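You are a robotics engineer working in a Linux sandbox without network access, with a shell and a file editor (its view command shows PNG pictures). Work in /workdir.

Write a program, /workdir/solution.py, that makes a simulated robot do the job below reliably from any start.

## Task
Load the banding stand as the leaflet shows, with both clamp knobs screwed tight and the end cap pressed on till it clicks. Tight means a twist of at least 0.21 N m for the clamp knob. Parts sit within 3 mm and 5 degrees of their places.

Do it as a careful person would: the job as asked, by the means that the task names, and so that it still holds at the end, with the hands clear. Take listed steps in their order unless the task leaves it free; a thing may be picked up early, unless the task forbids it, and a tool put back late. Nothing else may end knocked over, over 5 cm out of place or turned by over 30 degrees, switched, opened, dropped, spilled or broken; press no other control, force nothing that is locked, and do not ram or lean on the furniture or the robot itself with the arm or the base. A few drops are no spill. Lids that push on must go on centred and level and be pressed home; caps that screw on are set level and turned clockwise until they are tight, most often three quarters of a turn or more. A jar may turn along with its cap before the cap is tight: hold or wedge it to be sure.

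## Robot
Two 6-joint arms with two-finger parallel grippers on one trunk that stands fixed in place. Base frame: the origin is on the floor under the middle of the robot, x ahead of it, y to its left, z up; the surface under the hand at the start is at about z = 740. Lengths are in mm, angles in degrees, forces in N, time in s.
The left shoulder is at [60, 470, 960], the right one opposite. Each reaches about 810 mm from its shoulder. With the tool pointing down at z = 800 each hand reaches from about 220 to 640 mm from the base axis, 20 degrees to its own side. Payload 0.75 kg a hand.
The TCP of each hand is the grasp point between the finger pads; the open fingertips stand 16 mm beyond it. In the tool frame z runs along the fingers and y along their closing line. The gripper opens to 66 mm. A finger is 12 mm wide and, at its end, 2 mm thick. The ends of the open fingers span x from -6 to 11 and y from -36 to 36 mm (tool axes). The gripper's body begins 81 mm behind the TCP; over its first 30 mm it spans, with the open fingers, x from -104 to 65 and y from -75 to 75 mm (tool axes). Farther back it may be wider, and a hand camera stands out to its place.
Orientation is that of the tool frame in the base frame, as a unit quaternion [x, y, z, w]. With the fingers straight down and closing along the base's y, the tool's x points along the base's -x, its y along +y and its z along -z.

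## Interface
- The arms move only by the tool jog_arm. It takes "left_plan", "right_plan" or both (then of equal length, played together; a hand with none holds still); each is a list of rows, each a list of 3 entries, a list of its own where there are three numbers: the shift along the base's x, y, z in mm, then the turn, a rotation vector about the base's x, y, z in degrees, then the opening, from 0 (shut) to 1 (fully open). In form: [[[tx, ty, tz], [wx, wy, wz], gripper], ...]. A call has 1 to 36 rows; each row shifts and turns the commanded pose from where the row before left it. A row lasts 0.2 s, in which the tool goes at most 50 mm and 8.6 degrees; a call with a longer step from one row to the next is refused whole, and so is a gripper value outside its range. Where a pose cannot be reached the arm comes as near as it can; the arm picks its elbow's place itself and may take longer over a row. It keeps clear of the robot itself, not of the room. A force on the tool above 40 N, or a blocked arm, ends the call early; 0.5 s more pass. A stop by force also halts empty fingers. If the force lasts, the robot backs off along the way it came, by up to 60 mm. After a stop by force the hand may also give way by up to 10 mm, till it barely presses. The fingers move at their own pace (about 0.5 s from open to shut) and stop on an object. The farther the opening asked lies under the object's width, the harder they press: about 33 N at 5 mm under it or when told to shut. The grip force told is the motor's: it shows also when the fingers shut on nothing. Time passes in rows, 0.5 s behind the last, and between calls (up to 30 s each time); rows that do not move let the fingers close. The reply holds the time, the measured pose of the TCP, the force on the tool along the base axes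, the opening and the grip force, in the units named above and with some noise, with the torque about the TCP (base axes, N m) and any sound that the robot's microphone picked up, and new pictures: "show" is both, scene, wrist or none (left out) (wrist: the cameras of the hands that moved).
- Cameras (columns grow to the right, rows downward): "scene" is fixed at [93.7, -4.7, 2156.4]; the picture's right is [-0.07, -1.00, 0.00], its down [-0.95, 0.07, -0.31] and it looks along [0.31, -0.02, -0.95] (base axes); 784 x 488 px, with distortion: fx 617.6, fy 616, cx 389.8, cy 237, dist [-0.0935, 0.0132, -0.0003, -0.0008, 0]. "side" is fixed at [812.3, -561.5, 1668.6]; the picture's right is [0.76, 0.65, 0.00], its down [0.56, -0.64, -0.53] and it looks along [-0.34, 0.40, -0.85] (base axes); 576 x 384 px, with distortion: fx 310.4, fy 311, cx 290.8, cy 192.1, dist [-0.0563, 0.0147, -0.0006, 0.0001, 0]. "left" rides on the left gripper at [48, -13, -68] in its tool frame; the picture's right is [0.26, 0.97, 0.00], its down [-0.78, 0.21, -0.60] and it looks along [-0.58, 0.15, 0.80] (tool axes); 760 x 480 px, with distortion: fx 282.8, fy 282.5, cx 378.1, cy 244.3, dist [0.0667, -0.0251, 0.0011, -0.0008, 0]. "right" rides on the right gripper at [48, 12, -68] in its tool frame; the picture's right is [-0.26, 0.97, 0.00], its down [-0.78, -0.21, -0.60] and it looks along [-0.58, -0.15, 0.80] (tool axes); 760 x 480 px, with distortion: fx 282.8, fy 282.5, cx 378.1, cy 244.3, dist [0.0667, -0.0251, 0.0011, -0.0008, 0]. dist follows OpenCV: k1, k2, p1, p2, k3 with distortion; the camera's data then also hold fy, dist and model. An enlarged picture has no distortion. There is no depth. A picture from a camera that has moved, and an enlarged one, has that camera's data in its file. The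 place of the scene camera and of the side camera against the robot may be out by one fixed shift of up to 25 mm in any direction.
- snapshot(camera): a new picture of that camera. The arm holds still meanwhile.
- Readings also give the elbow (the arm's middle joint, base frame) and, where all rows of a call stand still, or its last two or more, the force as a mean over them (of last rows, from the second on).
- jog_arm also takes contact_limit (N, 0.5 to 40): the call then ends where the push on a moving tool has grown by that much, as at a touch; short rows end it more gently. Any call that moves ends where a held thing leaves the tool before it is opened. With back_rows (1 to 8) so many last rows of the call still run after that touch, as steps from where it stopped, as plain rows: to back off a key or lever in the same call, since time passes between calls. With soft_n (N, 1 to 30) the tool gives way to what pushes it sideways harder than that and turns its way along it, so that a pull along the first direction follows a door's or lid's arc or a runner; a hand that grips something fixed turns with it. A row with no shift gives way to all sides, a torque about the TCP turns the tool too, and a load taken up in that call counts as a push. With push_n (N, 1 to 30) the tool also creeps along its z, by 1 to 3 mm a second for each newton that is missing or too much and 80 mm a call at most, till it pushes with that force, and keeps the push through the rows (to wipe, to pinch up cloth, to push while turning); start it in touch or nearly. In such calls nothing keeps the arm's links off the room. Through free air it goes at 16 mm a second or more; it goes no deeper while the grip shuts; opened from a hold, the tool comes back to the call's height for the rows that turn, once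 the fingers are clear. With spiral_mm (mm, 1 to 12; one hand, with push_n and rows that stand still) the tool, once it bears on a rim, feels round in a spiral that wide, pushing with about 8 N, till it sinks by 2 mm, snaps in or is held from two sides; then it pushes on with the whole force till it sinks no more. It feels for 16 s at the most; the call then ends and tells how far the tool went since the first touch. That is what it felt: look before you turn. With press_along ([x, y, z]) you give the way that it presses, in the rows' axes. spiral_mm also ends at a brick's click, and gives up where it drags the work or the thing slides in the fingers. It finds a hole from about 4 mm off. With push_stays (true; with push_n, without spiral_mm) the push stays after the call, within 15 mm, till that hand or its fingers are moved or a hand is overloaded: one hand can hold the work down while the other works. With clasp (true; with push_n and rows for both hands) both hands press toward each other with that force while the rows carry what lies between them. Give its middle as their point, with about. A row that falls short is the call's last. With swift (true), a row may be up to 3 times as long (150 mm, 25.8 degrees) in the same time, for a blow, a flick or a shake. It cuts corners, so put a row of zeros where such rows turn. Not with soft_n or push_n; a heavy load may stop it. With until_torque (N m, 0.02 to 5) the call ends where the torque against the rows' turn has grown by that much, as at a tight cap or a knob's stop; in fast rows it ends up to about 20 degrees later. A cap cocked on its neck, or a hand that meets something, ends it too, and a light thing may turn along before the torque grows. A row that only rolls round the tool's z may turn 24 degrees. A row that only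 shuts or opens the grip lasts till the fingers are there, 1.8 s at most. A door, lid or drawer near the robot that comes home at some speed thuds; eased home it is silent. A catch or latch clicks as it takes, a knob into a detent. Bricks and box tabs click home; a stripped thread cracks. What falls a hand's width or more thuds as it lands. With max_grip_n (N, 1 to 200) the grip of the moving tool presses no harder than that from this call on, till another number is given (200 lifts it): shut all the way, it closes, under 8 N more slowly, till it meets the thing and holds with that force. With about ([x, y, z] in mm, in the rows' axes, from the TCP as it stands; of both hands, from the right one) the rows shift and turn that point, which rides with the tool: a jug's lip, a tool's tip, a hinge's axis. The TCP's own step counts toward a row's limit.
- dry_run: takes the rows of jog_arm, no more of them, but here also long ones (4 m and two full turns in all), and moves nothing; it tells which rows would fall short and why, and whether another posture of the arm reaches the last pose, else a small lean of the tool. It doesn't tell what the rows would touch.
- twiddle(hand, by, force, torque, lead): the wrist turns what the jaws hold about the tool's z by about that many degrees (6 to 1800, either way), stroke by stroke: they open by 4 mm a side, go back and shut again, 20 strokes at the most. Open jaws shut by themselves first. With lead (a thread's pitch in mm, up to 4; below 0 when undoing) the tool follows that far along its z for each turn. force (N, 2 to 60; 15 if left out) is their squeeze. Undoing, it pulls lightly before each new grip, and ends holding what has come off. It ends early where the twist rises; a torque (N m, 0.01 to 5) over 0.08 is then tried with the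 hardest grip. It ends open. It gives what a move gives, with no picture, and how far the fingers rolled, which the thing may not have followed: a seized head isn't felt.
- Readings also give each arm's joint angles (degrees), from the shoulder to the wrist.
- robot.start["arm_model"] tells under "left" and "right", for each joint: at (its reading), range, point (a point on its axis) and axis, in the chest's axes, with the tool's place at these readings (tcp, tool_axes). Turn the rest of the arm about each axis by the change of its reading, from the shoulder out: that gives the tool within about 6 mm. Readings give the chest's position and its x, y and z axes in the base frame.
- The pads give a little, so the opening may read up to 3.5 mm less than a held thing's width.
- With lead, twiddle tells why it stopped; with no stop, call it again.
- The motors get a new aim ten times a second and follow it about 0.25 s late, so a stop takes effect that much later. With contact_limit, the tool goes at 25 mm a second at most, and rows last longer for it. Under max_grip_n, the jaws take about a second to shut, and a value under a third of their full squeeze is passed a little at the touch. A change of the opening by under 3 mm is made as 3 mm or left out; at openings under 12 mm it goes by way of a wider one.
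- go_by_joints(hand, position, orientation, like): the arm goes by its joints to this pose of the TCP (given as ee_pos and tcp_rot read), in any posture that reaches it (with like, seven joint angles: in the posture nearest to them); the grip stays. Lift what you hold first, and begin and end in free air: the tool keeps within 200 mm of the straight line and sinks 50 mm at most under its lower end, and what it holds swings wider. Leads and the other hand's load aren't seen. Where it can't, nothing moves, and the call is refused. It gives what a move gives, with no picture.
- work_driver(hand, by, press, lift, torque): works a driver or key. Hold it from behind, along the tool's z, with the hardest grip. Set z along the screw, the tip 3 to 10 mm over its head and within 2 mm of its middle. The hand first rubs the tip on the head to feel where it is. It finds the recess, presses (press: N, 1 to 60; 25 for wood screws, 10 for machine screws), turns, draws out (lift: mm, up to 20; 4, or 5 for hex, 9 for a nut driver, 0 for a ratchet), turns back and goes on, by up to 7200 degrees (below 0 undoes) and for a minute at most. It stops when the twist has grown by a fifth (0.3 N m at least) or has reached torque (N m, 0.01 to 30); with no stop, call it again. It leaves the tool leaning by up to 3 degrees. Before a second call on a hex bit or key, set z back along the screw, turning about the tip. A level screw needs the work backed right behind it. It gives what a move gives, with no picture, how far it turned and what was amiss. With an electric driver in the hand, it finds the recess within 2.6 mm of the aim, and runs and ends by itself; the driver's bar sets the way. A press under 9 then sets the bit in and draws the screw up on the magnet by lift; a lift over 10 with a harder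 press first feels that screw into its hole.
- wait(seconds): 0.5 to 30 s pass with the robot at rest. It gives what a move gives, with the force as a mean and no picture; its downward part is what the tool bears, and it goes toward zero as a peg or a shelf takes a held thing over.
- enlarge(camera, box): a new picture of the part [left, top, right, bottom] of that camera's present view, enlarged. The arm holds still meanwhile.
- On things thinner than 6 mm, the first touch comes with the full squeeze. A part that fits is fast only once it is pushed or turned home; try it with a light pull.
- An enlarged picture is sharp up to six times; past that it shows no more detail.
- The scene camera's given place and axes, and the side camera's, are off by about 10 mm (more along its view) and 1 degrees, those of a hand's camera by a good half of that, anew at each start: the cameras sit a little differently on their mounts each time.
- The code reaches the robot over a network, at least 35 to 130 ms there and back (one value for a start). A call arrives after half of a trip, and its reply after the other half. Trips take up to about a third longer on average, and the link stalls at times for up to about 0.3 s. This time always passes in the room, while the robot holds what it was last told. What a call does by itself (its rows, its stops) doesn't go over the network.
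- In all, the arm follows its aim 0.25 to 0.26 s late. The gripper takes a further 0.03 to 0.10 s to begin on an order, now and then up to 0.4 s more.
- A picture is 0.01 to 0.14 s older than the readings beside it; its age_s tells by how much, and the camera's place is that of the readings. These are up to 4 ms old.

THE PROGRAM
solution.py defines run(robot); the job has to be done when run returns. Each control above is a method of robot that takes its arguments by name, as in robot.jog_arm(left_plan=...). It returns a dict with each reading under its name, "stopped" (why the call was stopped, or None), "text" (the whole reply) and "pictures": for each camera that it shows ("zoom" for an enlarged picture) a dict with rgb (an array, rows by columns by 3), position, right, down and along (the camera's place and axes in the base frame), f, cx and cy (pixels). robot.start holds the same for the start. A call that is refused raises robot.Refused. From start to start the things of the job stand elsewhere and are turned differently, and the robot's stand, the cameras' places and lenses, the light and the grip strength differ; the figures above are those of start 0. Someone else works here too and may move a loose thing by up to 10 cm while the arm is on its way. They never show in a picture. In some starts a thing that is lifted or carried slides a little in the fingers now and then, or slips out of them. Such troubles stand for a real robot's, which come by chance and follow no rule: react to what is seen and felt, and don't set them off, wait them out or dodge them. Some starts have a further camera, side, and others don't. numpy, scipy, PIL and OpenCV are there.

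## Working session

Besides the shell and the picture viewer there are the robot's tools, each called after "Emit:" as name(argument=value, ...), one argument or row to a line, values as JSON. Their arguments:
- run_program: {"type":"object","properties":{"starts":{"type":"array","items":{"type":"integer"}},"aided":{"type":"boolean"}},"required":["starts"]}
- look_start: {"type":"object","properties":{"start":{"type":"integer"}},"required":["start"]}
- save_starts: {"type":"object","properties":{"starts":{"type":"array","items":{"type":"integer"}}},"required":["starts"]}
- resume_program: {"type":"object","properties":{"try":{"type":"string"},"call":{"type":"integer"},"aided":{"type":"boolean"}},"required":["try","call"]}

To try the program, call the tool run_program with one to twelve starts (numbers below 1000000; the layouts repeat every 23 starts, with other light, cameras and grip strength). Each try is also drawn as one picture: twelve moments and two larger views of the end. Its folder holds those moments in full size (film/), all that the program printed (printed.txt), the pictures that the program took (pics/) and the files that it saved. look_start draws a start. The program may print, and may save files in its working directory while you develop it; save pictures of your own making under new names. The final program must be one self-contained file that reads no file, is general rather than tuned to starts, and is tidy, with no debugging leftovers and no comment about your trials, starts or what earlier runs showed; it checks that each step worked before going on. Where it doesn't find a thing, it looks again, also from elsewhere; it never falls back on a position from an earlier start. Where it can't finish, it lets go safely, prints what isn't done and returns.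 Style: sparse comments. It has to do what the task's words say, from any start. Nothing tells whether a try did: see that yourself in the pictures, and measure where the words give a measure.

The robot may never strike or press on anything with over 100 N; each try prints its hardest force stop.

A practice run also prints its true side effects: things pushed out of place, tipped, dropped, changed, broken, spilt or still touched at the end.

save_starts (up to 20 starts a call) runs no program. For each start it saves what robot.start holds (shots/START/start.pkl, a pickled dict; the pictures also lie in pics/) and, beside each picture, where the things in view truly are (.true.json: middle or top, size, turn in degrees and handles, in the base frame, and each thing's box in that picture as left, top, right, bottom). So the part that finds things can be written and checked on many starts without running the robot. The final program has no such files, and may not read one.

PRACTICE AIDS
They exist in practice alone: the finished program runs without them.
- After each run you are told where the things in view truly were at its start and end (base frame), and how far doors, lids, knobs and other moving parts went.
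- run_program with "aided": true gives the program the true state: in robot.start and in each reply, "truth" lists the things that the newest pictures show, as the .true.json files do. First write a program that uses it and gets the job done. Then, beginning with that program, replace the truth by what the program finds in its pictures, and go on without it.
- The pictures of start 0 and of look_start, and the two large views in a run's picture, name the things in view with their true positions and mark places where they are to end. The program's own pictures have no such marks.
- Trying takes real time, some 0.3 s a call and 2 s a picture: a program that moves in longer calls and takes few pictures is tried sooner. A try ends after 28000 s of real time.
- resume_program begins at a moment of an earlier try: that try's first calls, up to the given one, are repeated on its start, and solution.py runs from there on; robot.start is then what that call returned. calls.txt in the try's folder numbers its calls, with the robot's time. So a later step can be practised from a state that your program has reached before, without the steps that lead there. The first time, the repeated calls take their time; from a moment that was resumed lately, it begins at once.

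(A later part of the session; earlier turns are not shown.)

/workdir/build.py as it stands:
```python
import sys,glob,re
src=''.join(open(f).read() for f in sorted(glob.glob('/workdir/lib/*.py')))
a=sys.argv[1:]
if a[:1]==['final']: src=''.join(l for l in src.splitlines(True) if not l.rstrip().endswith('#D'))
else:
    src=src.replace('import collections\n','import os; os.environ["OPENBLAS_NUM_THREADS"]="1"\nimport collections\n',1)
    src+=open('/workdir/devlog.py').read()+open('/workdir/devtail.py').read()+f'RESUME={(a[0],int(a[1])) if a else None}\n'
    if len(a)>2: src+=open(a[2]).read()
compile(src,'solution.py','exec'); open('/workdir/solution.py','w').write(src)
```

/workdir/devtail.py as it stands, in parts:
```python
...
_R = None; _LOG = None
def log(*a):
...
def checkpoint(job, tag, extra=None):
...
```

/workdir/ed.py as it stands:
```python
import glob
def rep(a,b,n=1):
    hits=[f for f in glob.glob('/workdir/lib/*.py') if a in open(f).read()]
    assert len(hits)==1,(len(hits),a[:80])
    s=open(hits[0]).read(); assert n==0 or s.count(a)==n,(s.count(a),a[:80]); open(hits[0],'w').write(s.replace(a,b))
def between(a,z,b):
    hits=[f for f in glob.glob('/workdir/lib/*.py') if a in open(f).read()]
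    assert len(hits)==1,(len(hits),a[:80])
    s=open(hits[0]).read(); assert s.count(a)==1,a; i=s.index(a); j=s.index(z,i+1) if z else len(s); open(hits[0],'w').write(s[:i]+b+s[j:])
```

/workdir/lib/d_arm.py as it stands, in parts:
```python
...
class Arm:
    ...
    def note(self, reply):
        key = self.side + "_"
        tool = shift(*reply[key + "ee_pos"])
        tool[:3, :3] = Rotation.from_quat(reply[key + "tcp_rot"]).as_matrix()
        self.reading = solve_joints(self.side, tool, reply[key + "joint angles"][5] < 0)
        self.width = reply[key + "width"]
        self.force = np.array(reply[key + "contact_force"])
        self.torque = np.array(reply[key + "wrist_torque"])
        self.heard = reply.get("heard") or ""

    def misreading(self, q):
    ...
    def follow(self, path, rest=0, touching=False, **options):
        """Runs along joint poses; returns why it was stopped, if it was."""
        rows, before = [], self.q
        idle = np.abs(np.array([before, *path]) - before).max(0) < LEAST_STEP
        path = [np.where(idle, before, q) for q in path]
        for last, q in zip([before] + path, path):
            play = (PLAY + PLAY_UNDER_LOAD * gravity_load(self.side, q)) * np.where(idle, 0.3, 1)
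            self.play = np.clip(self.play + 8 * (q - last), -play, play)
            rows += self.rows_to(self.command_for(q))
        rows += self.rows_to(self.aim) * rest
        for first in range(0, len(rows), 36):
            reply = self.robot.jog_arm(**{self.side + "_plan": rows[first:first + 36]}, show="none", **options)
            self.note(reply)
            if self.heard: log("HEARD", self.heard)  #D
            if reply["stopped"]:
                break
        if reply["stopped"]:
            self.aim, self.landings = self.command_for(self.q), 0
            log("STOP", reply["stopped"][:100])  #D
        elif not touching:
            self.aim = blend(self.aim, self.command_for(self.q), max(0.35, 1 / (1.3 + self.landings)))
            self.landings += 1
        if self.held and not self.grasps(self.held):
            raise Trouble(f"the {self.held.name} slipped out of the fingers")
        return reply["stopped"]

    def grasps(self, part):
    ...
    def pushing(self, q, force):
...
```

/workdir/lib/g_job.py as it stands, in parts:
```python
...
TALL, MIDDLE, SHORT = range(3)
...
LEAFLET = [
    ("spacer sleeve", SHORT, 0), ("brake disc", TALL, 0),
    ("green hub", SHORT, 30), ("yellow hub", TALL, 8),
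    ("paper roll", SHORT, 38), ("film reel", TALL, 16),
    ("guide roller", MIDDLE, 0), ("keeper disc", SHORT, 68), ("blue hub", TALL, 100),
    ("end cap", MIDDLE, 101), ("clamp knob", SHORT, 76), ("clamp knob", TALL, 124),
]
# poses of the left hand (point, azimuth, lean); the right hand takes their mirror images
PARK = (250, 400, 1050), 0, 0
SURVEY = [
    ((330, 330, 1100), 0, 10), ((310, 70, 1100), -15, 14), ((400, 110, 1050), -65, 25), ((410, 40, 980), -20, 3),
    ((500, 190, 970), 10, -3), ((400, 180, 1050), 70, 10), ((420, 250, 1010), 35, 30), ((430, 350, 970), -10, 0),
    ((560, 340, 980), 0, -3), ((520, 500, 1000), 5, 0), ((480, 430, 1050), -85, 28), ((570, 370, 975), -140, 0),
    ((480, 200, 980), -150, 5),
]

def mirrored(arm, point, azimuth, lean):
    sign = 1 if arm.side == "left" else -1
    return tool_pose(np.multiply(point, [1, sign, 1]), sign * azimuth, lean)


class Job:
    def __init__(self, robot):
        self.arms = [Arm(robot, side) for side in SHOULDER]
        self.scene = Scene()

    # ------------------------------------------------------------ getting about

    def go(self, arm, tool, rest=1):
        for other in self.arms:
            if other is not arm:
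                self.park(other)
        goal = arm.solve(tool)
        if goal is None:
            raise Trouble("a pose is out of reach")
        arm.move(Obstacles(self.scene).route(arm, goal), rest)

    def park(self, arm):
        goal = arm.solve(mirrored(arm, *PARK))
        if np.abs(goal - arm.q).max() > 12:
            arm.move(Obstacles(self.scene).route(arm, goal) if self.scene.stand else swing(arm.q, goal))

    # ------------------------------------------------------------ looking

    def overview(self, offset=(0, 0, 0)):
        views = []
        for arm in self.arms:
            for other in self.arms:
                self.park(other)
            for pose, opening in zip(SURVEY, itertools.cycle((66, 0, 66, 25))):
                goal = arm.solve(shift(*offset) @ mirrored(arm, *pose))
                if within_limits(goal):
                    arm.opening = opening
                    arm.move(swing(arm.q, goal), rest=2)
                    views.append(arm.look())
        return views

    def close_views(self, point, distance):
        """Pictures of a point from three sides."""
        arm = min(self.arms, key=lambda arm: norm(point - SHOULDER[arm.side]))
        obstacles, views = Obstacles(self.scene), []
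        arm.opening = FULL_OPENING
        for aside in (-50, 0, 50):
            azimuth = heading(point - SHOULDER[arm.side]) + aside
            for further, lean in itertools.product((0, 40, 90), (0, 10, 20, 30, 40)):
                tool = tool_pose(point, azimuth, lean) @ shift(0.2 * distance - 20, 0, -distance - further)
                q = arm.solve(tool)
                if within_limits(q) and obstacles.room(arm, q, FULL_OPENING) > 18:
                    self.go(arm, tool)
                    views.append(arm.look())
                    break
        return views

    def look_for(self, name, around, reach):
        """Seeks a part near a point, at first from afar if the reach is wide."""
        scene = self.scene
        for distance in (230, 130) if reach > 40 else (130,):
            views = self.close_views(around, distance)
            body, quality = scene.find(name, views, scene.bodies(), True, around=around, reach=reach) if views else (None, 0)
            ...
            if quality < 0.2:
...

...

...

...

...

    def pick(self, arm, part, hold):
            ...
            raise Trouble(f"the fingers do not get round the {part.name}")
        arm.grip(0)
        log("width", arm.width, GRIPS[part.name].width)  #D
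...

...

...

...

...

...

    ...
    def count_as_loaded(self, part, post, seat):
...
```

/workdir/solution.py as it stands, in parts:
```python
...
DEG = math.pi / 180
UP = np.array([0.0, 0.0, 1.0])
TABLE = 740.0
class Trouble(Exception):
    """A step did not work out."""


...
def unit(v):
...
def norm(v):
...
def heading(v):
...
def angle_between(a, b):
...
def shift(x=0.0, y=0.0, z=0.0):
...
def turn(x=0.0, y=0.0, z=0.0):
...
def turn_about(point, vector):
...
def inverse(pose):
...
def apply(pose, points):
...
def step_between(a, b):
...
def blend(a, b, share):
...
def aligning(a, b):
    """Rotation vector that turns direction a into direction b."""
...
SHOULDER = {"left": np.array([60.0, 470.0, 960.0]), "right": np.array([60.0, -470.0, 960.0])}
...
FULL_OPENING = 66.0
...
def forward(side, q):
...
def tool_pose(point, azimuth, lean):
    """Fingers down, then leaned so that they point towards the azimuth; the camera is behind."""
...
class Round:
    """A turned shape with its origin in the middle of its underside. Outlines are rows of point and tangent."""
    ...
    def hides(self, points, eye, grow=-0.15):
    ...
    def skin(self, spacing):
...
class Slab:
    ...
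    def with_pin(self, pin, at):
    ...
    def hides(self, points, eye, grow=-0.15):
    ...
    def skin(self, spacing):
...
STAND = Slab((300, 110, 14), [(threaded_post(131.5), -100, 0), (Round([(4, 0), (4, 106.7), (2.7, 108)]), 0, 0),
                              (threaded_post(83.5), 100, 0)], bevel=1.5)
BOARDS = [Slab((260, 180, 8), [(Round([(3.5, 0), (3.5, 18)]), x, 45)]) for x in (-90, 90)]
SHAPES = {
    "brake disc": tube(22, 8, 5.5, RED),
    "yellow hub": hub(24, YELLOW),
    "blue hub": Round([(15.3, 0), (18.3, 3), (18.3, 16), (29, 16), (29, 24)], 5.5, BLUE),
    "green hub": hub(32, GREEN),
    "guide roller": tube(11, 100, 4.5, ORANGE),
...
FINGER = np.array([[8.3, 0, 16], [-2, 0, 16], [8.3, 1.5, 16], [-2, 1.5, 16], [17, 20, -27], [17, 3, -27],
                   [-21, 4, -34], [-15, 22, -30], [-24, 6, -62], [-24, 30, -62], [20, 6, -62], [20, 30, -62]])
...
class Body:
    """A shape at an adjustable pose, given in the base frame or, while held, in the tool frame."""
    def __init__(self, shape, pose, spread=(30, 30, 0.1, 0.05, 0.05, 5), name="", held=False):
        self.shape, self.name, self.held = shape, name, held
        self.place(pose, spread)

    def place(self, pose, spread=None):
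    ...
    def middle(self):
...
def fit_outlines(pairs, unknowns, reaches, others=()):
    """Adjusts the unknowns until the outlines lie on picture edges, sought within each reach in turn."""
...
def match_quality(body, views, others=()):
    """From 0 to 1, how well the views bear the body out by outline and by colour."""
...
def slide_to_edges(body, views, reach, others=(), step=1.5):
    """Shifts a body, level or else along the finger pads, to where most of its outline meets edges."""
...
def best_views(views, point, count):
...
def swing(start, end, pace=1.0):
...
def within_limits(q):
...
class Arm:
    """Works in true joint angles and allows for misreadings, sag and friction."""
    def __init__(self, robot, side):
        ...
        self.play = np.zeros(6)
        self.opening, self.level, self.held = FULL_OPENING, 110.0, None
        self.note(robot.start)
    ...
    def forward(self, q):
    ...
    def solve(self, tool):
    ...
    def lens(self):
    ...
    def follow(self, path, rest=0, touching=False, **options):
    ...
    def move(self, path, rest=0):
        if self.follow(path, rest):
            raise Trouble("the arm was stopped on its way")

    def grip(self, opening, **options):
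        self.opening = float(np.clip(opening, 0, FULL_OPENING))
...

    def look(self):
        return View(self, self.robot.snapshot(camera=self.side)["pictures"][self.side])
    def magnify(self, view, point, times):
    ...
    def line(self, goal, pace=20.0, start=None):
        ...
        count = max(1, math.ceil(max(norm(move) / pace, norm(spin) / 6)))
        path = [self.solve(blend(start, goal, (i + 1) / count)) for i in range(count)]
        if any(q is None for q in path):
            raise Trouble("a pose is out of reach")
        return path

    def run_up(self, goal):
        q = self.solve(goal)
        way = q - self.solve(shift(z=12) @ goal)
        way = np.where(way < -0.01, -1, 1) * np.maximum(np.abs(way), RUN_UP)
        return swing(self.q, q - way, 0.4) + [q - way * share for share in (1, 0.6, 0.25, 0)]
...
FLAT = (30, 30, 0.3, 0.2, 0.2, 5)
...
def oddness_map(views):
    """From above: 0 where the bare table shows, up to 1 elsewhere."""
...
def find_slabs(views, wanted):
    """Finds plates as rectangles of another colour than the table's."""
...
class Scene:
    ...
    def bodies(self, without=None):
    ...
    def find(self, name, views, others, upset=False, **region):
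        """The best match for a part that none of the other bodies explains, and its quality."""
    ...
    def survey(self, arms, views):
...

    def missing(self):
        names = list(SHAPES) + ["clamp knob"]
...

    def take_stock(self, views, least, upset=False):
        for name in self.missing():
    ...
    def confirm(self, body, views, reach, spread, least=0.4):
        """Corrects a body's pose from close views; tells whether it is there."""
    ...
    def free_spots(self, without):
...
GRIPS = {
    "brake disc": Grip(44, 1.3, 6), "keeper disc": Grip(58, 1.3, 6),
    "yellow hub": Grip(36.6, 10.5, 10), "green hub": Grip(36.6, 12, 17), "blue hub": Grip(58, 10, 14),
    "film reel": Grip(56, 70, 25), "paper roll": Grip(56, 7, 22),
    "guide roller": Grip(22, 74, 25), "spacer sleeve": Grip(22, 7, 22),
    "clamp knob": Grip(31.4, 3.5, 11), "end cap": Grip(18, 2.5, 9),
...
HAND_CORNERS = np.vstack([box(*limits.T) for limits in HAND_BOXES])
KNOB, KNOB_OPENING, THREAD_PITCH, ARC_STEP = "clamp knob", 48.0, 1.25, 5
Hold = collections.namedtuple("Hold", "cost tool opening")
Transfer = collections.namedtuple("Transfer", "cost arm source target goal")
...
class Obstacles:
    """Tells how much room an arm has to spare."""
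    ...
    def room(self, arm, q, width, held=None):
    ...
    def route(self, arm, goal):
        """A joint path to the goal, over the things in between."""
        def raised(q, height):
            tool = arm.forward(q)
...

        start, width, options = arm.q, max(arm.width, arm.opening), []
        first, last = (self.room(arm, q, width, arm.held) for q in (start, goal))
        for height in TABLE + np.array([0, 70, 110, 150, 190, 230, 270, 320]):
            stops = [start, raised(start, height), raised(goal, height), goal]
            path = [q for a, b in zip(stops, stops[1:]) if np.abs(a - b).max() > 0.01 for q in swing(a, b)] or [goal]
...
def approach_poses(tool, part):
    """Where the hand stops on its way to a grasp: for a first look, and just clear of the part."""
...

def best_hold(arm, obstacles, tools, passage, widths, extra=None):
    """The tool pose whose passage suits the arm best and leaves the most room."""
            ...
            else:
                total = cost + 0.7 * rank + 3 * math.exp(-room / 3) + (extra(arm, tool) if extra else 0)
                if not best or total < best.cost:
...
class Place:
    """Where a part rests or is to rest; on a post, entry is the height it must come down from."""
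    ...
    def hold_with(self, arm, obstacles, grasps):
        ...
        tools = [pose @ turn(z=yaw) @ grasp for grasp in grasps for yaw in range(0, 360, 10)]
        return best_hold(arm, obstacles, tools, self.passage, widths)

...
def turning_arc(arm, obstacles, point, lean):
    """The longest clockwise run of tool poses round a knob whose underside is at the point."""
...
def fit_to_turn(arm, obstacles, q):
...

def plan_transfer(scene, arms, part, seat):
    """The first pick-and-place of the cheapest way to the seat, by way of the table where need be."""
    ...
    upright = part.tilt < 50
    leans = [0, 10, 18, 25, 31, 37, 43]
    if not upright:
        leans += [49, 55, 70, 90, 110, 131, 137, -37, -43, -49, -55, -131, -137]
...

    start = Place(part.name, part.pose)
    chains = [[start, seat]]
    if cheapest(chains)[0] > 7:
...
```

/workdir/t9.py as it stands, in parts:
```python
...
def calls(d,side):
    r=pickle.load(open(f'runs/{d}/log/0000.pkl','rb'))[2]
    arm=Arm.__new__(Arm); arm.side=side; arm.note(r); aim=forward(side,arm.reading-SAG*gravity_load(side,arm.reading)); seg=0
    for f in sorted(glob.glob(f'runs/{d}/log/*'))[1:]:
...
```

```bash
cd /workdir && python - <<'E'
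from ed import *
between("        def raised(q, height):","        start, width, options","")
rep("stops = [start, raised(start, height), raised(goal, height), goal]","stops = [start, arm.raised(start, height), arm.raised(goal, height), goal]")
rep('''    def run_up(self, goal):''','''    def raised(self, q, height):
        tool = self.forward(q)
        rise = max(0.0, height - tool[2, 3])
        straight = self.solve(shift(z=rise) @ tool)
        if within_limits(straight) and np.abs(straight - q).max() < 60:
            return straight
        return q - np.array([0, 1, 0, 0, 0, 0]) * rise / norm((tool[:3, 3] - SHOULDER[self.side])[:2]) / DEG

    def run_up(self, goal):
        """A path to a pose on which every joint arrives moving as it will when the hand goes further down."""''')
rep('''        path = [self.solve(blend(start, goal, (i + 1) / count)) for i in range(count)]
        if any(q is None for q in path):
            raise Trouble("a pose is out of reach")
        return path
''','''        return self.through([blend(start, goal, (i + 1) / count) for i in range(count)])

    def through(self, tools):
        path = [self.solve(tool) for tool in tools]
        if any(q is None for q in path):
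            raise Trouble("a pose is out of reach")
        return path
''')
rep('''        q = self.solve(goal)
        way = q - self.solve(shift(z=12) @ goal)
''','''        q, above = self.through([goal, shift(z=12) @ goal])
        way = q - above
''')
rep("def plan_transfer(scene, arms, part, seat):","def plan_transfer(scene, arms, part, start, seat):")
rep('''    start = Place(part.name, part.pose)
    chains''','''    chains''')
rep(" + (extra(arm, tool) if extra else 0)","")
rep("passage, widths, extra=None)","passage, widths)")
rep("    leans = [0, 10, 18, 25, 31, 37, 43]\n","    leans = list(LEANS)\n")
rep("KNOB, KNOB_OPENING, THREAD_PITCH, ARC_STEP = \"clamp knob\", 48.0, 1.25, 5\n","LEANS = 0, 10, 18, 25, 31, 37, 43\nKNOB, CAP = \"clamp knob\", \"end cap\"\nKNOB_OPENING, ARC_STEP = 48.0, 5\n")
rep('''    def missing(self):''','''    def revise(self, views):
        """Checks all things against new views, and seeks those that are not where they were."""
        def stays(body):
            return self.confirm(body, best_views(views, body.middle, 6), 8, body.change.spread, 0.3)

        if not all([stays(slab) for slab in self.slabs]):
            self.slabs = find_slabs(views, [BOARDS, BOARDS, [self.stand.shape]])
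            self.stand = self.slabs[-1]
            for slab in self.slabs:
                stays(slab)
        self.cluttered = cv2.blur(oddness_map(views), (21, 21))
        self.parts = [part for part in self.parts if stays(part)]
        self.take_stock(views, 0.55, True)

    def find_on_post(self, name, views, foot, length):
        """The best match for a part anywhere along a post, and its quality."""
        others = self.bodies()
        trials = [Body(SHAPES[name], shift(*foot + z * UP), (3, 3, 3, 8, 8, 1), name) for z in np.arange(0, length + 3, 2)]
        trials = sorted(trials, key=lambda body: -slide_to_edges(body, views, 7.5, others))[:4]
        for body in trials:
            fit_outlines([(view, body) for view in views], [body.change], [2.5, 1.5, 1, 0.7, 0.5], others)
        return max(((body, match_quality(body, views, others)) for body in trials), key=lambda pair: pair[1])

    def missing(self):''')
s=open('/workdir/lib/g_job.py').read()
head=s[:s.index("class Job:")].replace('("end cap", MIDDLE, 101), ("clamp knob", SHORT, 76), ("clamp knob", TALL, 124)','(CAP, MIDDLE, 100.5), (KNOB, SHORT, 76), (KNOB, TALL, 124)').replace("# poses of the left","THREAD_PITCH, TIGHT = 1.25, 0.33\n# poses of the left")
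head=head.replace("\n\ndef mirrored","SURVEY_SHIFTS = (0, 0, 0), (-70, 40, 10), (40, -40, 0)\n\n\ndef mirrored")
open('/workdir/lib/g_job.py','w').write(head+'''class Job:
    def __init__(self, robot):
        self.robot = robot
        self.arms = [Arm(robot, side) for side in SHOULDER]
        self.scene = Scene()
        self.last_seen = []

    # ------------------------------------------------------------ getting about

    def go(self, arm, tool):
        for other in self.arms:
            if other is not arm:
                self.park(other)
        arm.move(Obstacles(self.scene).route(arm, *arm.through([tool])), rest=1)

    def park(self, arm):
        goal = arm.solve(mirrored(arm, *PARK))
        if np.abs(goal - arm.q).max() > 12:
            arm.move(Obstacles(self.scene).route(arm, goal) if self.scene.stand else swing(arm.q, goal))

    def back_off(self, arm, part):
        far, near = approach_poses(arm.tool, part)
        arm.move(arm.line(near, 10) + arm.line(far, 20, near), rest=1)

    # ------------------------------------------------------------ looking

    def overview(self, offset):
        views = []
        for arm in self.arms:
            for other in self.arms:
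                self.park(other)
            for pose, opening in zip(SURVEY, itertools.cycle((66, 0, 66, 25))):
                goal = arm.solve(shift(*offset) @ mirrored(arm, *pose))
                if within_limits(goal):
                    arm.opening = opening
                    arm.move(swing(arm.q, goal), rest=2)
                    views.append(arm.look())
        return views

    def get_bearings(self):
        for offset in SURVEY_SHIFTS:
            self.scene, views = Scene(), self.overview(offset)
            try:
                self.scene.survey(self.arms, views)
            except Trouble:
                continue
            log("survey", self.scene.missing())  #D
            if len(self.scene.missing()) < 5:
                return self.chase_guesses(views)
        raise Trouble("the parts cannot be made out")

    def close_views(self, point, distance):
        """Pictures of a point from three sides."""
        arm = min(self.arms, key=lambda arm: norm(point - SHOULDER[arm.side]))
        obstacles, views = Obstacles(self.scene), []
        arm.opening = FULL_OPENING
        for aside in (-50, 0, 50):
            azimuth = heading(point - SHOULDER[arm.side]) + aside
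            for further, lean in itertools.product((0, 40, 90), (0, 10, 20, 30, 40, 50)):
                tool = tool_pose(point, azimuth, lean) @ shift(0.2 * distance - 20, 0, -distance - further)
                q = arm.solve(tool)
                if within_limits(q) and obstacles.room(arm, q, FULL_OPENING) > 18:
                    self.go(arm, tool)
                    views.append(arm.look())
                    break
        return views

    def look_for(self, name, around, reach):
        """Seeks a part near a point, at first from afar if the reach is wide."""
        scene = self.scene
        for distance in (230, 130) if reach > 40 else (130,):
            views = self.close_views(around, distance)
            body, quality = scene.find(name, views, scene.bodies(), True, around=around, reach=reach) if views else (None, 0)
            log("LOOK_FOR", name, distance, len(views), round(quality, 2), body and (body.middle, round(body.tilt)))  #D
            if quality < 0.2:
                return False
            around, reach = body.middle, 40
        if quality > 0.4:
            scene.parts.append(body)
        return quality > 0.4

    def look_on_post(self, seat):
        foot = seat.part.pose[:3, 3]
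        views = self.close_views(seat.part.middle + seat.entry * UP, 90 + seat.part.shape.height / 2)
        body, quality = self.scene.find_on_post(seat.part.name, views, foot, seat.entry) if views else (None, 0)
        log("LOOK_ON_POST", len(views), round(quality, 2), body and (body.middle - seat.part.middle, round(body.tilt)))  #D
        if quality > 0.45:
            self.scene.parts.append(body)
        return quality > 0.45

    def chase_guesses(self, views):
        scene = self.scene
        for name in scene.missing():
            refuted = []
            for _ in range(3):
                guess, quality = scene.find(name, views, scene.bodies() + refuted, True)
                if quality < 0.1 or self.look_for(name, guess.middle, 40):
                    break
                refuted.append(guess)

    def look_all_over(self, offset):
        views = self.overview(offset)
        self.scene.revise(views)
        log("REVISED", self.scene.missing())  #D
        self.chase_guesses(views)

    def lose_track(self, part):
        self.scene.parts.remove(part)
        self.last_seen.append((part.name, part.middle))

    def locate(self, seat):
        """The part for a seat; whatever went out of sight is sought first."""
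        scene, name, offsets = self.scene, seat.part.name, list(SURVEY_SHIFTS)
        while self.last_seen:
            lost, point = self.last_seen.pop()
            if not (lost == name and norm((point - seat.part.middle)[:2]) < 70 and self.look_on_post(seat)
                    or self.look_for(lost, np.array([*point[:2], TABLE + 15]), 150)):
                self.look_all_over(offsets[0])
        while not any(part.name == name for part in scene.parts):
            if not offsets:
                raise Lost(f"the {name} is nowhere to be seen")
            if not self.look_on_post(seat):
                self.look_all_over(offsets.pop())
        return min((part for part in scene.parts if part.name == name), key=lambda part: norm(part.middle - seat.part.middle))

    def check_resting(self, part, view):
        spread = (2, 2, 0.6, 0.3, 0.3, 3) if part.tilt < 3 else (2, 2, 0.8, 2, 2, 3)
        if not self.scene.confirm(part, [view], 7, spread, 0.35):
            self.lose_track(part)
            raise Trouble(f"the {part.name} is not where it was")

    def check_held(self, arm, view):
        part, spread = arm.held, (3, 0.6, 3, 1.5, 6, 1.5)
        if not self.scene.confirm(part, [view], 7, spread, 0.5):
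            trials = [Body(part.shape, turn_about([3, 0, 10], [0, pitch, 0]) @ part.pose, held=True)
                      for pitch in range(-40, 41, 4)]
            part.place(max(trials, key=lambda trial: slide_to_edges(trial, [view], 14, (), 0.75)).pose)
            if not self.scene.confirm(part, [view], 2, spread, 0.2):
                raise Trouble(f"the {part.name} cannot be made out in the fingers")

    def check_stand(self, view):
        if not self.scene.confirm(self.scene.stand, [view], 8, (1.5, 1.5, 0.4, 0.02, 0.02, 0.5), 0.28):
            raise Astray("the stand is not where it was")

    def check_on_post(self, part, view):
        self.check_stand(view)
        if not self.scene.confirm(part, [view], 3, (1, 1, 2, 1, 1, 1), 0.35):
            self.lose_track(part)
            raise Trouble(f"the {part.name} is not where it was let go")

    # ------------------------------------------------------------ handling

    def close_in(self, arm, part, tool, above, leeway):
        """Lowers the open fingers round a part and shuts them."""
        for attempt in range(6):
            arm.follow(arm.line(above, 8) + arm.line(tool, 6, above), contact_limit=16)
            error = arm.tool[:3, 3] - tool[:3, 3]
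            log("close_in", error, arm.force)  #D
            if abs(error[2]) < leeway + 0.2 * attempt and norm(error[:2]) < 2.2 + 0.3 * attempt:
                arm.grip(0)
                log("width", arm.width, GRIPS[part.name].width)  #D
                if arm.grasps(part):
                    return
                break
        self.lose_track(part)
        raise Trouble(f"the fingers missed the {part.name}")

    def pick(self, arm, part, place, hold):
        arm.opening = FULL_OPENING
        planned, tool = part.pose, hold.tool
        for stage in (0, 1):
            pose = approach_poses(tool, part)[stage]
            if stage:
                arm.opening = hold.opening
                arm.move(arm.line(pose), rest=2)
            else:
                self.go(arm, pose)
            self.check_resting(part, arm.look())
            tool = shift(*part.middle) @ turn(*aligning(planned[:3, 2], part.pose[:3, 2])) \\
                @ shift(*-apply(planned, part.shape.middle)) @ hold.tool
        above = approach_poses(tool, part)[1] @ shift(z=8)
        self.close_in(arm, part, tool, above, 0.7 + GRIPS[part.name].length / 9)
        part.place(inverse(arm.tool) @ part.pose)
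        part.place(shift(y=-part.middle[1]) @ part.pose)
        arm.held, part.held = part, True
        if place.entry is None:
            arm.move(arm.line(shift(*unit((above - tool)[:3, 3]) * 32) @ arm.tool, 8), rest=1)
        elif arm.follow(arm.line(shift(z=place.entry + 16) @ arm.tool, 8), contact_limit=14):
            self.let_go(arm, hold.opening)
            raise Trouble(f"the {part.name} does not come off its post")
        self.check_held(arm, arm.look())

    def tool_for(self, arm, pose, like):
        """The tool pose that brings the held part onto a pose's axis, turned about it like the given one."""
        part = arm.held
        axis = (like @ part.pose)[:3, 2]
        wanted = pose[:3, 2] * (-1 if part.shape.reversible and axis @ pose[:3, 2] < 0 else 1)
        tool = turn(*aligning(axis, wanted)) @ like
        return shift(*apply(pose, part.shape.middle) - apply(tool, part.middle)) @ tool

    def refit(self, arm, place, hold):
        """The planned hold, or another if the part has slid in the fingers."""
        tool = self.tool_for(arm, place.part.pose, hold.tool)
        if max(map(norm, step_between(hold.tool, tool))) > 6:
            hold = place.hold_with(arm, Obstacles(self.scene), [inverse(place.part.pose) @ tool])
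            log("REFIT", hold and hold.cost)  #D
        if not hold:
            raise Trouble(f"the {arm.held.name} has slid too far in the fingers")
        return hold

    def let_go(self, arm, opening):
        part, arm.held = arm.held, None
        part.held = False
        part.place(arm.tool @ part.pose, FLAT)
        if part.shape.reversible and part.tilt > 90:
            part.place(part.pose @ turn_about(part.shape.middle, [180, 0, 0]))
        arm.release(opening)
        return part

    def lower(self, arm, tool, pace, force=0.0, **options):
        """Goes down towards a pose; returns how far the hand stays above it."""
        path = arm.line(tool, pace)
        arm.follow(path + [arm.pushing(path[-1], push) for push in np.arange(1, force + 0.1)], touching=True, **options)
        log("lower", force, step_between(tool, arm.tool)[0], arm.force, arm.width)  #D
        return arm.tool[2, 3] - tool[2, 3]

    def put_down(self, arm, place, hold):
        hold = self.refit(arm, place, hold)
        self.go(arm, shift(z=28) @ self.tool_for(arm, place.part.pose, hold.tool))
        self.check_held(arm, arm.look())
        hold = self.refit(arm, place, hold)
        tool = self.tool_for(arm, place.part.pose, hold.tool)
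        arm.move(arm.line(shift(z=8) @ tool, 10))
        if self.lower(arm, shift(z=-1) @ tool, 4) > 2.5:
            self.lower(arm, tool, 4, 1)
        part = self.let_go(arm, hold.opening)
        part.place(shift(*(part.middle - place.part.middle)[:2]) @ place.part.pose)
        arm.move(arm.line(shift(z=8) @ approach_poses(arm.tool, part)[1], 10))

    def set_aside(self, arm):
        """Puts the held part on the table, as nearly upright as the grasp allows."""
        part, spots = arm.held, self.scene.free_spots(arm.held)
        wish = mirrored(arm, (340, 130, TABLE), 0, 0)[:3, 3]
        spot = min(spots, key=lambda spot: norm(spot - wish), default=wish)
        tools = [tool_pose(spot + 30 * UP, heading(spot - SHOULDER[arm.side]), lean) for lean in range(-20, 45)]
        tool = min((tool for tool in tools if within_limits(arm.solve(tool))), default=tools[20],
                   key=lambda tool: abs(math.sin(2 * angle_between((tool @ part.pose)[:3, 2], UP) * DEG)))
        lowest = min(apply(tool @ part.pose, part.shape.skin(4.0))[:, 2].min(), apply(tool, FINGER)[:, 2].min())
        tool = shift(z=TABLE - lowest) @ tool
        self.go(arm, shift(z=28) @ tool)
        self.lower(arm, tool, 6, contact_limit=12)
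        self.lose_track(self.let_go(arm, arm.width + 16))

    def withdraw(self, arm):
        """Gets a hand empty and clear after a mishap."""
        def rise():
            tool = arm.tool
            if tool[2, 3] < TABLE + 190:
                arm.follow([arm.raised(arm.q, tool[2, 3] + height) for height in range(10, 51, 10)])

        if arm.held and arm.grasps(arm.held):
            try:
                rise()
                self.set_aside(arm)
            except (Trouble, self.robot.Refused) as trouble:
                print(f"While putting it aside: {trouble}.")
        if arm.held:
            self.lose_track(self.let_go(arm, arm.width + 16))
        elif arm.opening < arm.width - 3:
            arm.release(arm.width + 16)
        rise()

    # ------------------------------------------------------------ work at the posts

    def seat_for(self, name, post, height):
        pin, at = STAND.pins[post]
        return Place(name, shift(*apply(self.scene.stand.pose, at + height * UP)), pin.height - height)

    def post_top(self, post):
        pin, at = STAND.pins[post]
        return apply(self.scene.stand.pose, at + pin.height * UP)

    def viewpoint(self, arm, top, hold):
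        """A pose over a post from which, if possible, its tip shows beside the held part."""
        hover = shift(z=24) @ self.tool_for(arm, shift(*top), hold.tool) @ shift(z=-18)
        ahead, obstacles = unit(hover[:3, 0] * [-1, -1, 0]), Obstacles(self.scene)
        for distance in range(0, 25, 4):
            tool = shift(*distance * (ahead + 0.5 * UP)) @ hover
            local, q = inverse(tool @ arm.held.pose), arm.solve(tool)
            if not arm.held.shape.hides(apply(local, [top]), apply(local @ tool, arm.lens()[:3, 3]), 6)[0] \\
                    and within_limits(q) and obstacles.room(arm, q, arm.width, arm.held) > 4:
                return tool
        return hover

    def aim_at_post(self, arm, post, view):
        """Where the post's top is, as this arm sees it from here."""
        self.check_stand(view)
        stand, pin = self.scene.stand, STAND.pins[post][0]
        tip = Round([(r, max(z - pin.height + 25, 0)) for r, z in pin.profile])
        body = Body(tip, shift(*self.post_top(post) - 25 * UP), (0.7, 0.7, 0.4, 0.01, 0.01, 0.01))
        others = [Body(shape, stand.pose @ shift(*at)) for shape, at in stand.shape.pins[3:]] + [arm.held]
        close = arm.magnify(view, body.middle, 3)
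        fit_outlines([(close, body)], [body.change], [0.7, 0.5, 0.3, 0.25], others)
        log("tip", body.change.x[:3], round(match_quality(body, [close], others), 2))  #D
        return body.middle + 12.5 * UP

    def home_in(self, arm, tool, point, tolerance):
        """Brings a point of the tool frame to where it is at the given tool pose."""
        for attempt in range(8):
            arm.move(arm.run_up(tool))
            error = apply(arm.tool, point) - apply(tool, point)
            log("home", attempt, error)  #D
            if norm(error[:2]) < tolerance + 0.08 * attempt and abs(error[2]) < 2.5:
                return

    def thread_on(self, arm, post, seat, hold):
        """Gets the held part's bore over a post; returns the post's top and the hold."""
        part = arm.held
        for attempt in range(7):
            hold = self.refit(arm, seat, hold)
            if attempt:
                arm.move(arm.line(shift(z=20) @ arm.tool, 7))
            self.go(arm, self.viewpoint(arm, self.post_top(post), hold))
            view = arm.look()
            self.check_held(arm, view)
            top = self.aim_at_post(arm, post, view)
            tool = self.tool_for(arm, shift(*top), hold.tool)
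            if norm(step_between(hold.tool, tool)[1]) > 8:
                continue
            mouth = apply(inverse(tool), top)
            self.home_in(arm, shift(z=3) @ tool, mouth, 1.2 if part.shape.bore > 5 else 0.5)
            homed = arm.tool
            for depth in (4, 7):
                self.lower(arm, shift(z=tool[2, 3] - depth - homed[2, 3]) @ homed, 3)
                error = apply(arm.tool, mouth) - top
                log("entry", error)  #D
                if error[2] < -2.5 or part.name == KNOB and error[2] < -0.5 and norm(error[:2]) < 1.3:
                    return top, hold
                if arm.force[2] > 6:
                    break
        raise Trouble(f"the {part.name} does not go onto its post")

    def slide_down(self, arm, tool):
        for force in (0, 1, 2, 4, 6):
            if self.lower(arm, shift(z=-0.5) @ tool, 10, force, contact_limit=18) < 2.5:
                break

    def press_home(self, arm, tool):
        """Pushes the held cap harder and harder until it clicks; tells whether it did."""
        self.lower(arm, tool, 3)
        for force in range(3, 40, 3):
            if arm.heard or arm.force[2] > 34 or arm.tool[2, 3] < tool[2, 3] - 8:
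                break
            arm.follow([arm.pushing(arm.q, force)], touching=True)
            log("press", force, *step_between(tool, arm.tool), arm.force, arm.width)  #D
        return "snap" in arm.heard or "click" in arm.heard

    def mount(self, arm, post, seat, hold):
        part, arm.heard, clicked = arm.held, "", False
        top, hold = self.thread_on(arm, post, seat, hold)
        tool = self.tool_for(arm, shift(*top - seat.entry * UP), hold.tool)
        if part.name == KNOB:
            self.start_thread(arm, top, self.tool_for(arm, shift(*top - 2 * UP), hold.tool))
        elif part.name == CAP:
            clicked = self.press_home(arm, tool)
        else:
            self.slide_down(arm, tool)
        self.let_go(arm, hold.opening)
        part.fast = clicked
        self.back_off(arm, part)
        self.check_on_post(part, arm.look())

    # ------------------------------------------------------------ the knobs

    def start_thread(self, arm, axis, tool):
        obstacles = Obstacles(self.scene)
        path = (arm.solve(screwed(tool, axis, angle)) for angle in range(0, 151, ARC_STEP))
        path = itertools.takewhile(lambda q: fit_to_turn(arm, obstacles, q), path)
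        arm.follow([arm.pushing(q, 1.0) for q in path], rest=1, touching=True)
        log("started", apply(arm.tool, arm.held.pose[:3, 3]) - axis, arm.force, step_between(tool, arm.tool)[1])  #D

    def wind(self, arm, axis, angle, free):
        """Turns the gripped knob, briskly while it must run free and then step by step; tells whether it is tight."""
        tool, done, twists = arm.tool, 0.0, [0.0]
        if free > 15:
            done = min(angle, free)
            path = [screwed(tool, axis, a) for a in np.linspace(0, done, math.ceil(done / 7) + 1)[1:]]
            if arm.follow(arm.through(path), touching=True, until_torque=0.35):
                done = (heading(tool[:3, 1]) - heading(arm.tool[:3, 1]) + 10) % 360 - 10
            log("wind", round(done), arm.force, arm.torque * 100)  #D
        while done < angle and arm.width > 20:
            done += 8 if twists[-1] < TIGHT / 2 else 4
            arm.follow(arm.through([screwed(tool, axis, done)]), touching=True)
            twists.append(arm.torque @ arm.tool[:3, 2] / arm.tool[2, 2])
            log("twist", done, round(twists[-1], 2), arm.torque[2], arm.width)  #D
            if min(twists[-2:]) > TIGHT:
                return True
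        return False

    def screw_tight(self, knob, step):
        scene, turned, way_back = self.scene, 0, []
        obstacles, lowest = Obstacles(scene, knob), self.seat_for(*step).part.pose[:3, 3]
        arm, lean = max(itertools.product(self.arms, LEANS), key=lambda way: len(turning_arc(way[0], obstacles, lowest, way[1])))
        while turned < 3200:
            axis = knob.pose[:3, 3]
            arc = turning_arc(arm, Obstacles(scene, knob), axis, lean)
            spare = (len(arc) - 1) % (30 // ARC_STEP)
            arc = arc[spare // 2:len(arc) - (spare + 1) // 2]
            if len(arc) < 2:
                raise Trouble("there is no room to turn the knob")
            arm.opening = KNOB_OPENING
            if way_back:
                here = min(range(len(arc)), key=lambda i: np.abs(arm.solve(arc[i]) - arm.q).max())
                arm.move(way_back + arm.through([shift(z=14) @ tool for tool in arc[here::-1]]), rest=1)
            else:
                self.go(arm, shift(z=18) @ arc[0])
            self.check_on_post(knob, arm.look())
            gap = knob.middle[2] - self.seat_for(*step).part.middle[2]
            log("stroke", arm.side, lean, 5 * len(arc) - 5, turned, round(gap, 1), truth("stand"))  #D
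            tool = shift(*knob.middle - knob.shape.middle - axis) @ arc[0]
            self.close_in(arm, knob, tool, shift(z=14) @ tool, 2.2)
            angle = ARC_STEP * (len(arc) - 1)
            tight = self.wind(arm, knob.middle, angle, (gap - 1) * 360 / THREAD_PITCH)
            arm.release(KNOB_OPENING)
            if tight and gap < 2.5:
                knob.fast = True
                self.back_off(arm, knob)
                return self.check_on_post(knob, arm.look())
            turned, way_back = turned + angle, arm.line(shift(z=14) @ arm.tool, 7)
        raise Trouble("the knob does not get tight")

    # ------------------------------------------------------------ the steps

    def advance(self, step):
        """Makes the next move of a step; tells whether the step is done instead."""
        name, post, height = step
        part = self.locate(self.seat_for(*step))
        seat = self.seat_for(*step)
        off = part.middle - seat.part.middle
        centred = norm(off[:2]) < 2.8 and part.tilt < 4.5
        on_post = norm(off[:2]) < part.shape.radius and off[2] > -3
        if on_post: log("seated", off, round(part.tilt, 1))  #D
        if centred and abs(off[2]) < 2.5 and (part.fast or name not in (KNOB, CAP)):
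            self.scene.count_as_loaded(part, STAND.pins[post][1] + height * UP)
            return True
        if centred and name == KNOB:
            self.screw_tight(part, step)
            return False
        start = Place(name, part.pose, max(seat.entry - off[2], 0) if on_post else None)
        move = plan_transfer(self.scene, self.arms, part, start, seat)
        self.pick(move.arm, part, start, move.source)
        if move.goal is seat:
            self.mount(move.arm, post, seat, move.target)
        else:
            self.put_down(move.arm, move.goal, move.target)
        return False

    def load(self, step):
        mishaps, unsure = 0, False
        for _ in range(24):
            try:
                if unsure:
                    unsure = False
                    self.look_all_over(SURVEY_SHIFTS[mishaps % 3])
                checkpoint(self, step[0])  #D
                if self.advance(step):
                    return
            except (Trouble, self.robot.Refused) as trouble:
                log("TROUBLE", trouble)  #D
                mishaps += 1
                if isinstance(trouble, Lost) or mishaps > 8:
                    raise
                print(f"Trying again: {trouble}.")
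                unsure = isinstance(trouble, Astray) or mishaps % 3 == 0
                for arm in self.arms:
                    self.withdraw(arm)
        raise Trouble(f"the {step[0]} does not stay in its place")

    def work(self):
        try:
            if not self.scene.stand:
                self.get_bearings()
            for step in LEAFLET[len(self.scene.loaded):]:
                self.load(step)
            print("The stand is loaded, the end cap has clicked and both knobs are tight.")
        except (Trouble, self.robot.Refused) as trouble:
            left = ", ".join(step[0] for step in LEAFLET[len(self.scene.loaded):])
            print(f"Cannot finish: {trouble}. Not done: {left}.")
        for arm in self.arms:
            try:
                self.withdraw(arm)
                self.park(arm)
            except (Trouble, self.robot.Refused) as trouble:
                print(f"The {arm.side} arm is not parked: {trouble}.")


def run(robot):
    Job(robot).work()
''')
rep('''def mirrored(arm''','''def screwed(tool, axis, angle):
    return shift(z=-angle * THREAD_PITCH / 360) @ turn_about(axis, [0, 0, -angle]) @ tool


def mirrored(arm''')
rep('''    """A step did not work out."""
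''','''    """A move did not work out."""


class Astray(Trouble):
    """The table is not as the robot remembers it."""


class Lost(Trouble):
    """A part cannot be found."""
''')
rep('raise Trouble("the arm was stopped on its way")','raise Astray("the arm was stopped on its way")')
rep('''        self.heard = reply.get("heard") or ""
''','''        self.heard += reply.get("heard") or ""
''')
rep('if self.heard: log("HEARD", self.heard)','if reply.get("heard"): log("HEARD", reply["heard"])')
rep("self.opening, self.level, self.held = FULL_OPENING, 110.0, None",'self.opening, self.level, self.held, self.heard = FULL_OPENING, 110.0, None, ""')
rep("        self.shape, self.name, self.held = shape, name, held\n","        self.shape, self.name, self.held, self.fast = shape, name, held, False\n")
between("    def grip(self, opening","    def look(self)",'''    def grip(self):
        self.opening = 0.0
        self.follow([], rest=1, touching=True)

    def release(self, opening):
        """Takes the strain off the arm, then opens the fingers."""
        self.follow([self.q], touching=True)
        self.opening = min(opening, FULL_OPENING)
        self.follow([], rest=1, touching=True)

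''')
rep("arm.grip(0)","arm.grip()")
rep('''    def take_stock(self''','''    def count_as_loaded(self, part, at):
        self.parts.remove(part)
        self.loaded.append(part)
        self.stand.shape = self.stand.shape.with_pin(part.shape, at)

    def take_stock(self''')
rep('''            if arm.heard or arm.force[2] > 34''','''            if clicked(arm) or arm.force[2] > 34''')
rep('''        return "snap" in arm.heard or "click" in arm.heard
''','')
rep("until it clicks; tells whether it did.","until it clicks.")
rep('part, arm.heard, clicked = arm.held, "", False','part, arm.heard = arm.held, ""')
rep("            clicked = self.press_home(arm, tool)","            self.press_home(arm, tool)")
rep("part.fast = clicked\n","part.fast = part.name == CAP and clicked(arm)\n")
rep('''def mirrored(arm''','''def clicked(arm):
    return "snap" in arm.heard or "click" in arm.heard


def mirrored(arm''')
E
cat >> devtail.py <<'E'
def truth(*names): return [(t['centre'], t['yaw']) for t in _R.last.get('truth', []) if any(n in t['name'] for n in names)]
E
sed -i "s/arm=Arm.__new__(Arm); arm.side=side;/arm=Arm.__new__(Arm); arm.side=side; arm.heard='';/" t9.py
python build.py; python -m pyflakes solution.py 2>&1 | head
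```

```text
python3.13: No module named pyflakes
```

```bash
cd /workdir && cat > lint.py <<'E'
import ast,builtins,re,sys,symtable
src=open('/workdir/solution.py').read(); tree=ast.parse(src)
top=symtable.symtable(src,'s','exec'); known={s.get_name() for s in top.get_symbols() if s.is_assigned() or s.is_imported() or s.is_namespace()}|set(dir(builtins))
def walk(t):
    for s in t.get_symbols():
        if s.is_global() and s.get_name() not in known: print('undefined',t.get_name(),s.get_name())
        if t.get_type()=='function' and s.is_local() and not s.is_referenced() and s.get_name() not in('_','self') and not any(s.get_name() in c.get_identifiers() for c in t.get_children()): print('unused local',t.get_name(),s.get_name())
    for c in t.get_children(): walk(c)
walk(top)
for n in ast.walk(tree):
    if isinstance(n,(ast.FunctionDef,ast.ClassDef)) and len(re.findall(r'\b'+n.name+r'\b',src))<2: print('unused',n.name)
for k in known-set(dir(builtins)):
    if len(re.findall(r'\b'+re.escape(k)+r'\b',src))<2: print('unused',k)
defs={n.name for n in ast.walk(tree) if isinstance(n,ast.FunctionDef)}|{n.attr for n in ast.walk(tree) if isinstance(n,ast.Attribute) and isinstance(n.ctx,ast.Store)}|{'pose'}
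for n in ast.walk(tree):
    if isinstance(n,ast.Attribute) and isinstance(n.value,ast.Name) and n.value.id in('self','arm','scene') and n.attr not in defs: print('attr?',n.attr,n.lineno)
E
python lint.py
```

```text
unused local skin spacing
unused local hides points
unused local hides eye
unused local hides grow
unused local skin spacing
unused local hides points
unused local hides eye
unused local hides grow
unused local outline eye
unused local outline spacing
unused local genexpr .0
unused local genexpr .0
unused local genexpr .0
unused local genexpr .0
unused local genexpr .0
unused local genexpr .0
unused local genexpr .0
unused local calibrate_by_colours name
unused local genexpr .0
unused local genexpr spot
unused local genexpr .0
unused local genexpr .0
unused local genexpr .0
unused local bodies without
unused local genexpr .0
unused local find region
unused local genexpr .0
unused local find_on_post name
unused local find_on_post foot
unused local genexpr .0
unused local genexpr .0
unused local genexpr .0
unused local genexpr .0
unused local hold_with width
unused local hold_with pose
unused local turning_arc arm
unused local turning_arc obstacles
unused local turning_arc point
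unused local turning_arc grasp
unused local plan_transfer skin
unused local genexpr .0
unused local genexpr .0
unused local genexpr .0
unused local genexpr .0
unused local genexpr .0
unused local genexpr .0
unused local genexpr .0
unused local genexpr .0
unused local persistent_id s
unused local persistent_load s
undefined run experiment
unused local tr names
unused local genexpr .0
unused local truth names
unused local genexpr .0
unused Replay
unused tr
unused said
unused persistent_id
unused persistent_load
unused sys
unused said
unused Replay
unused tr
```

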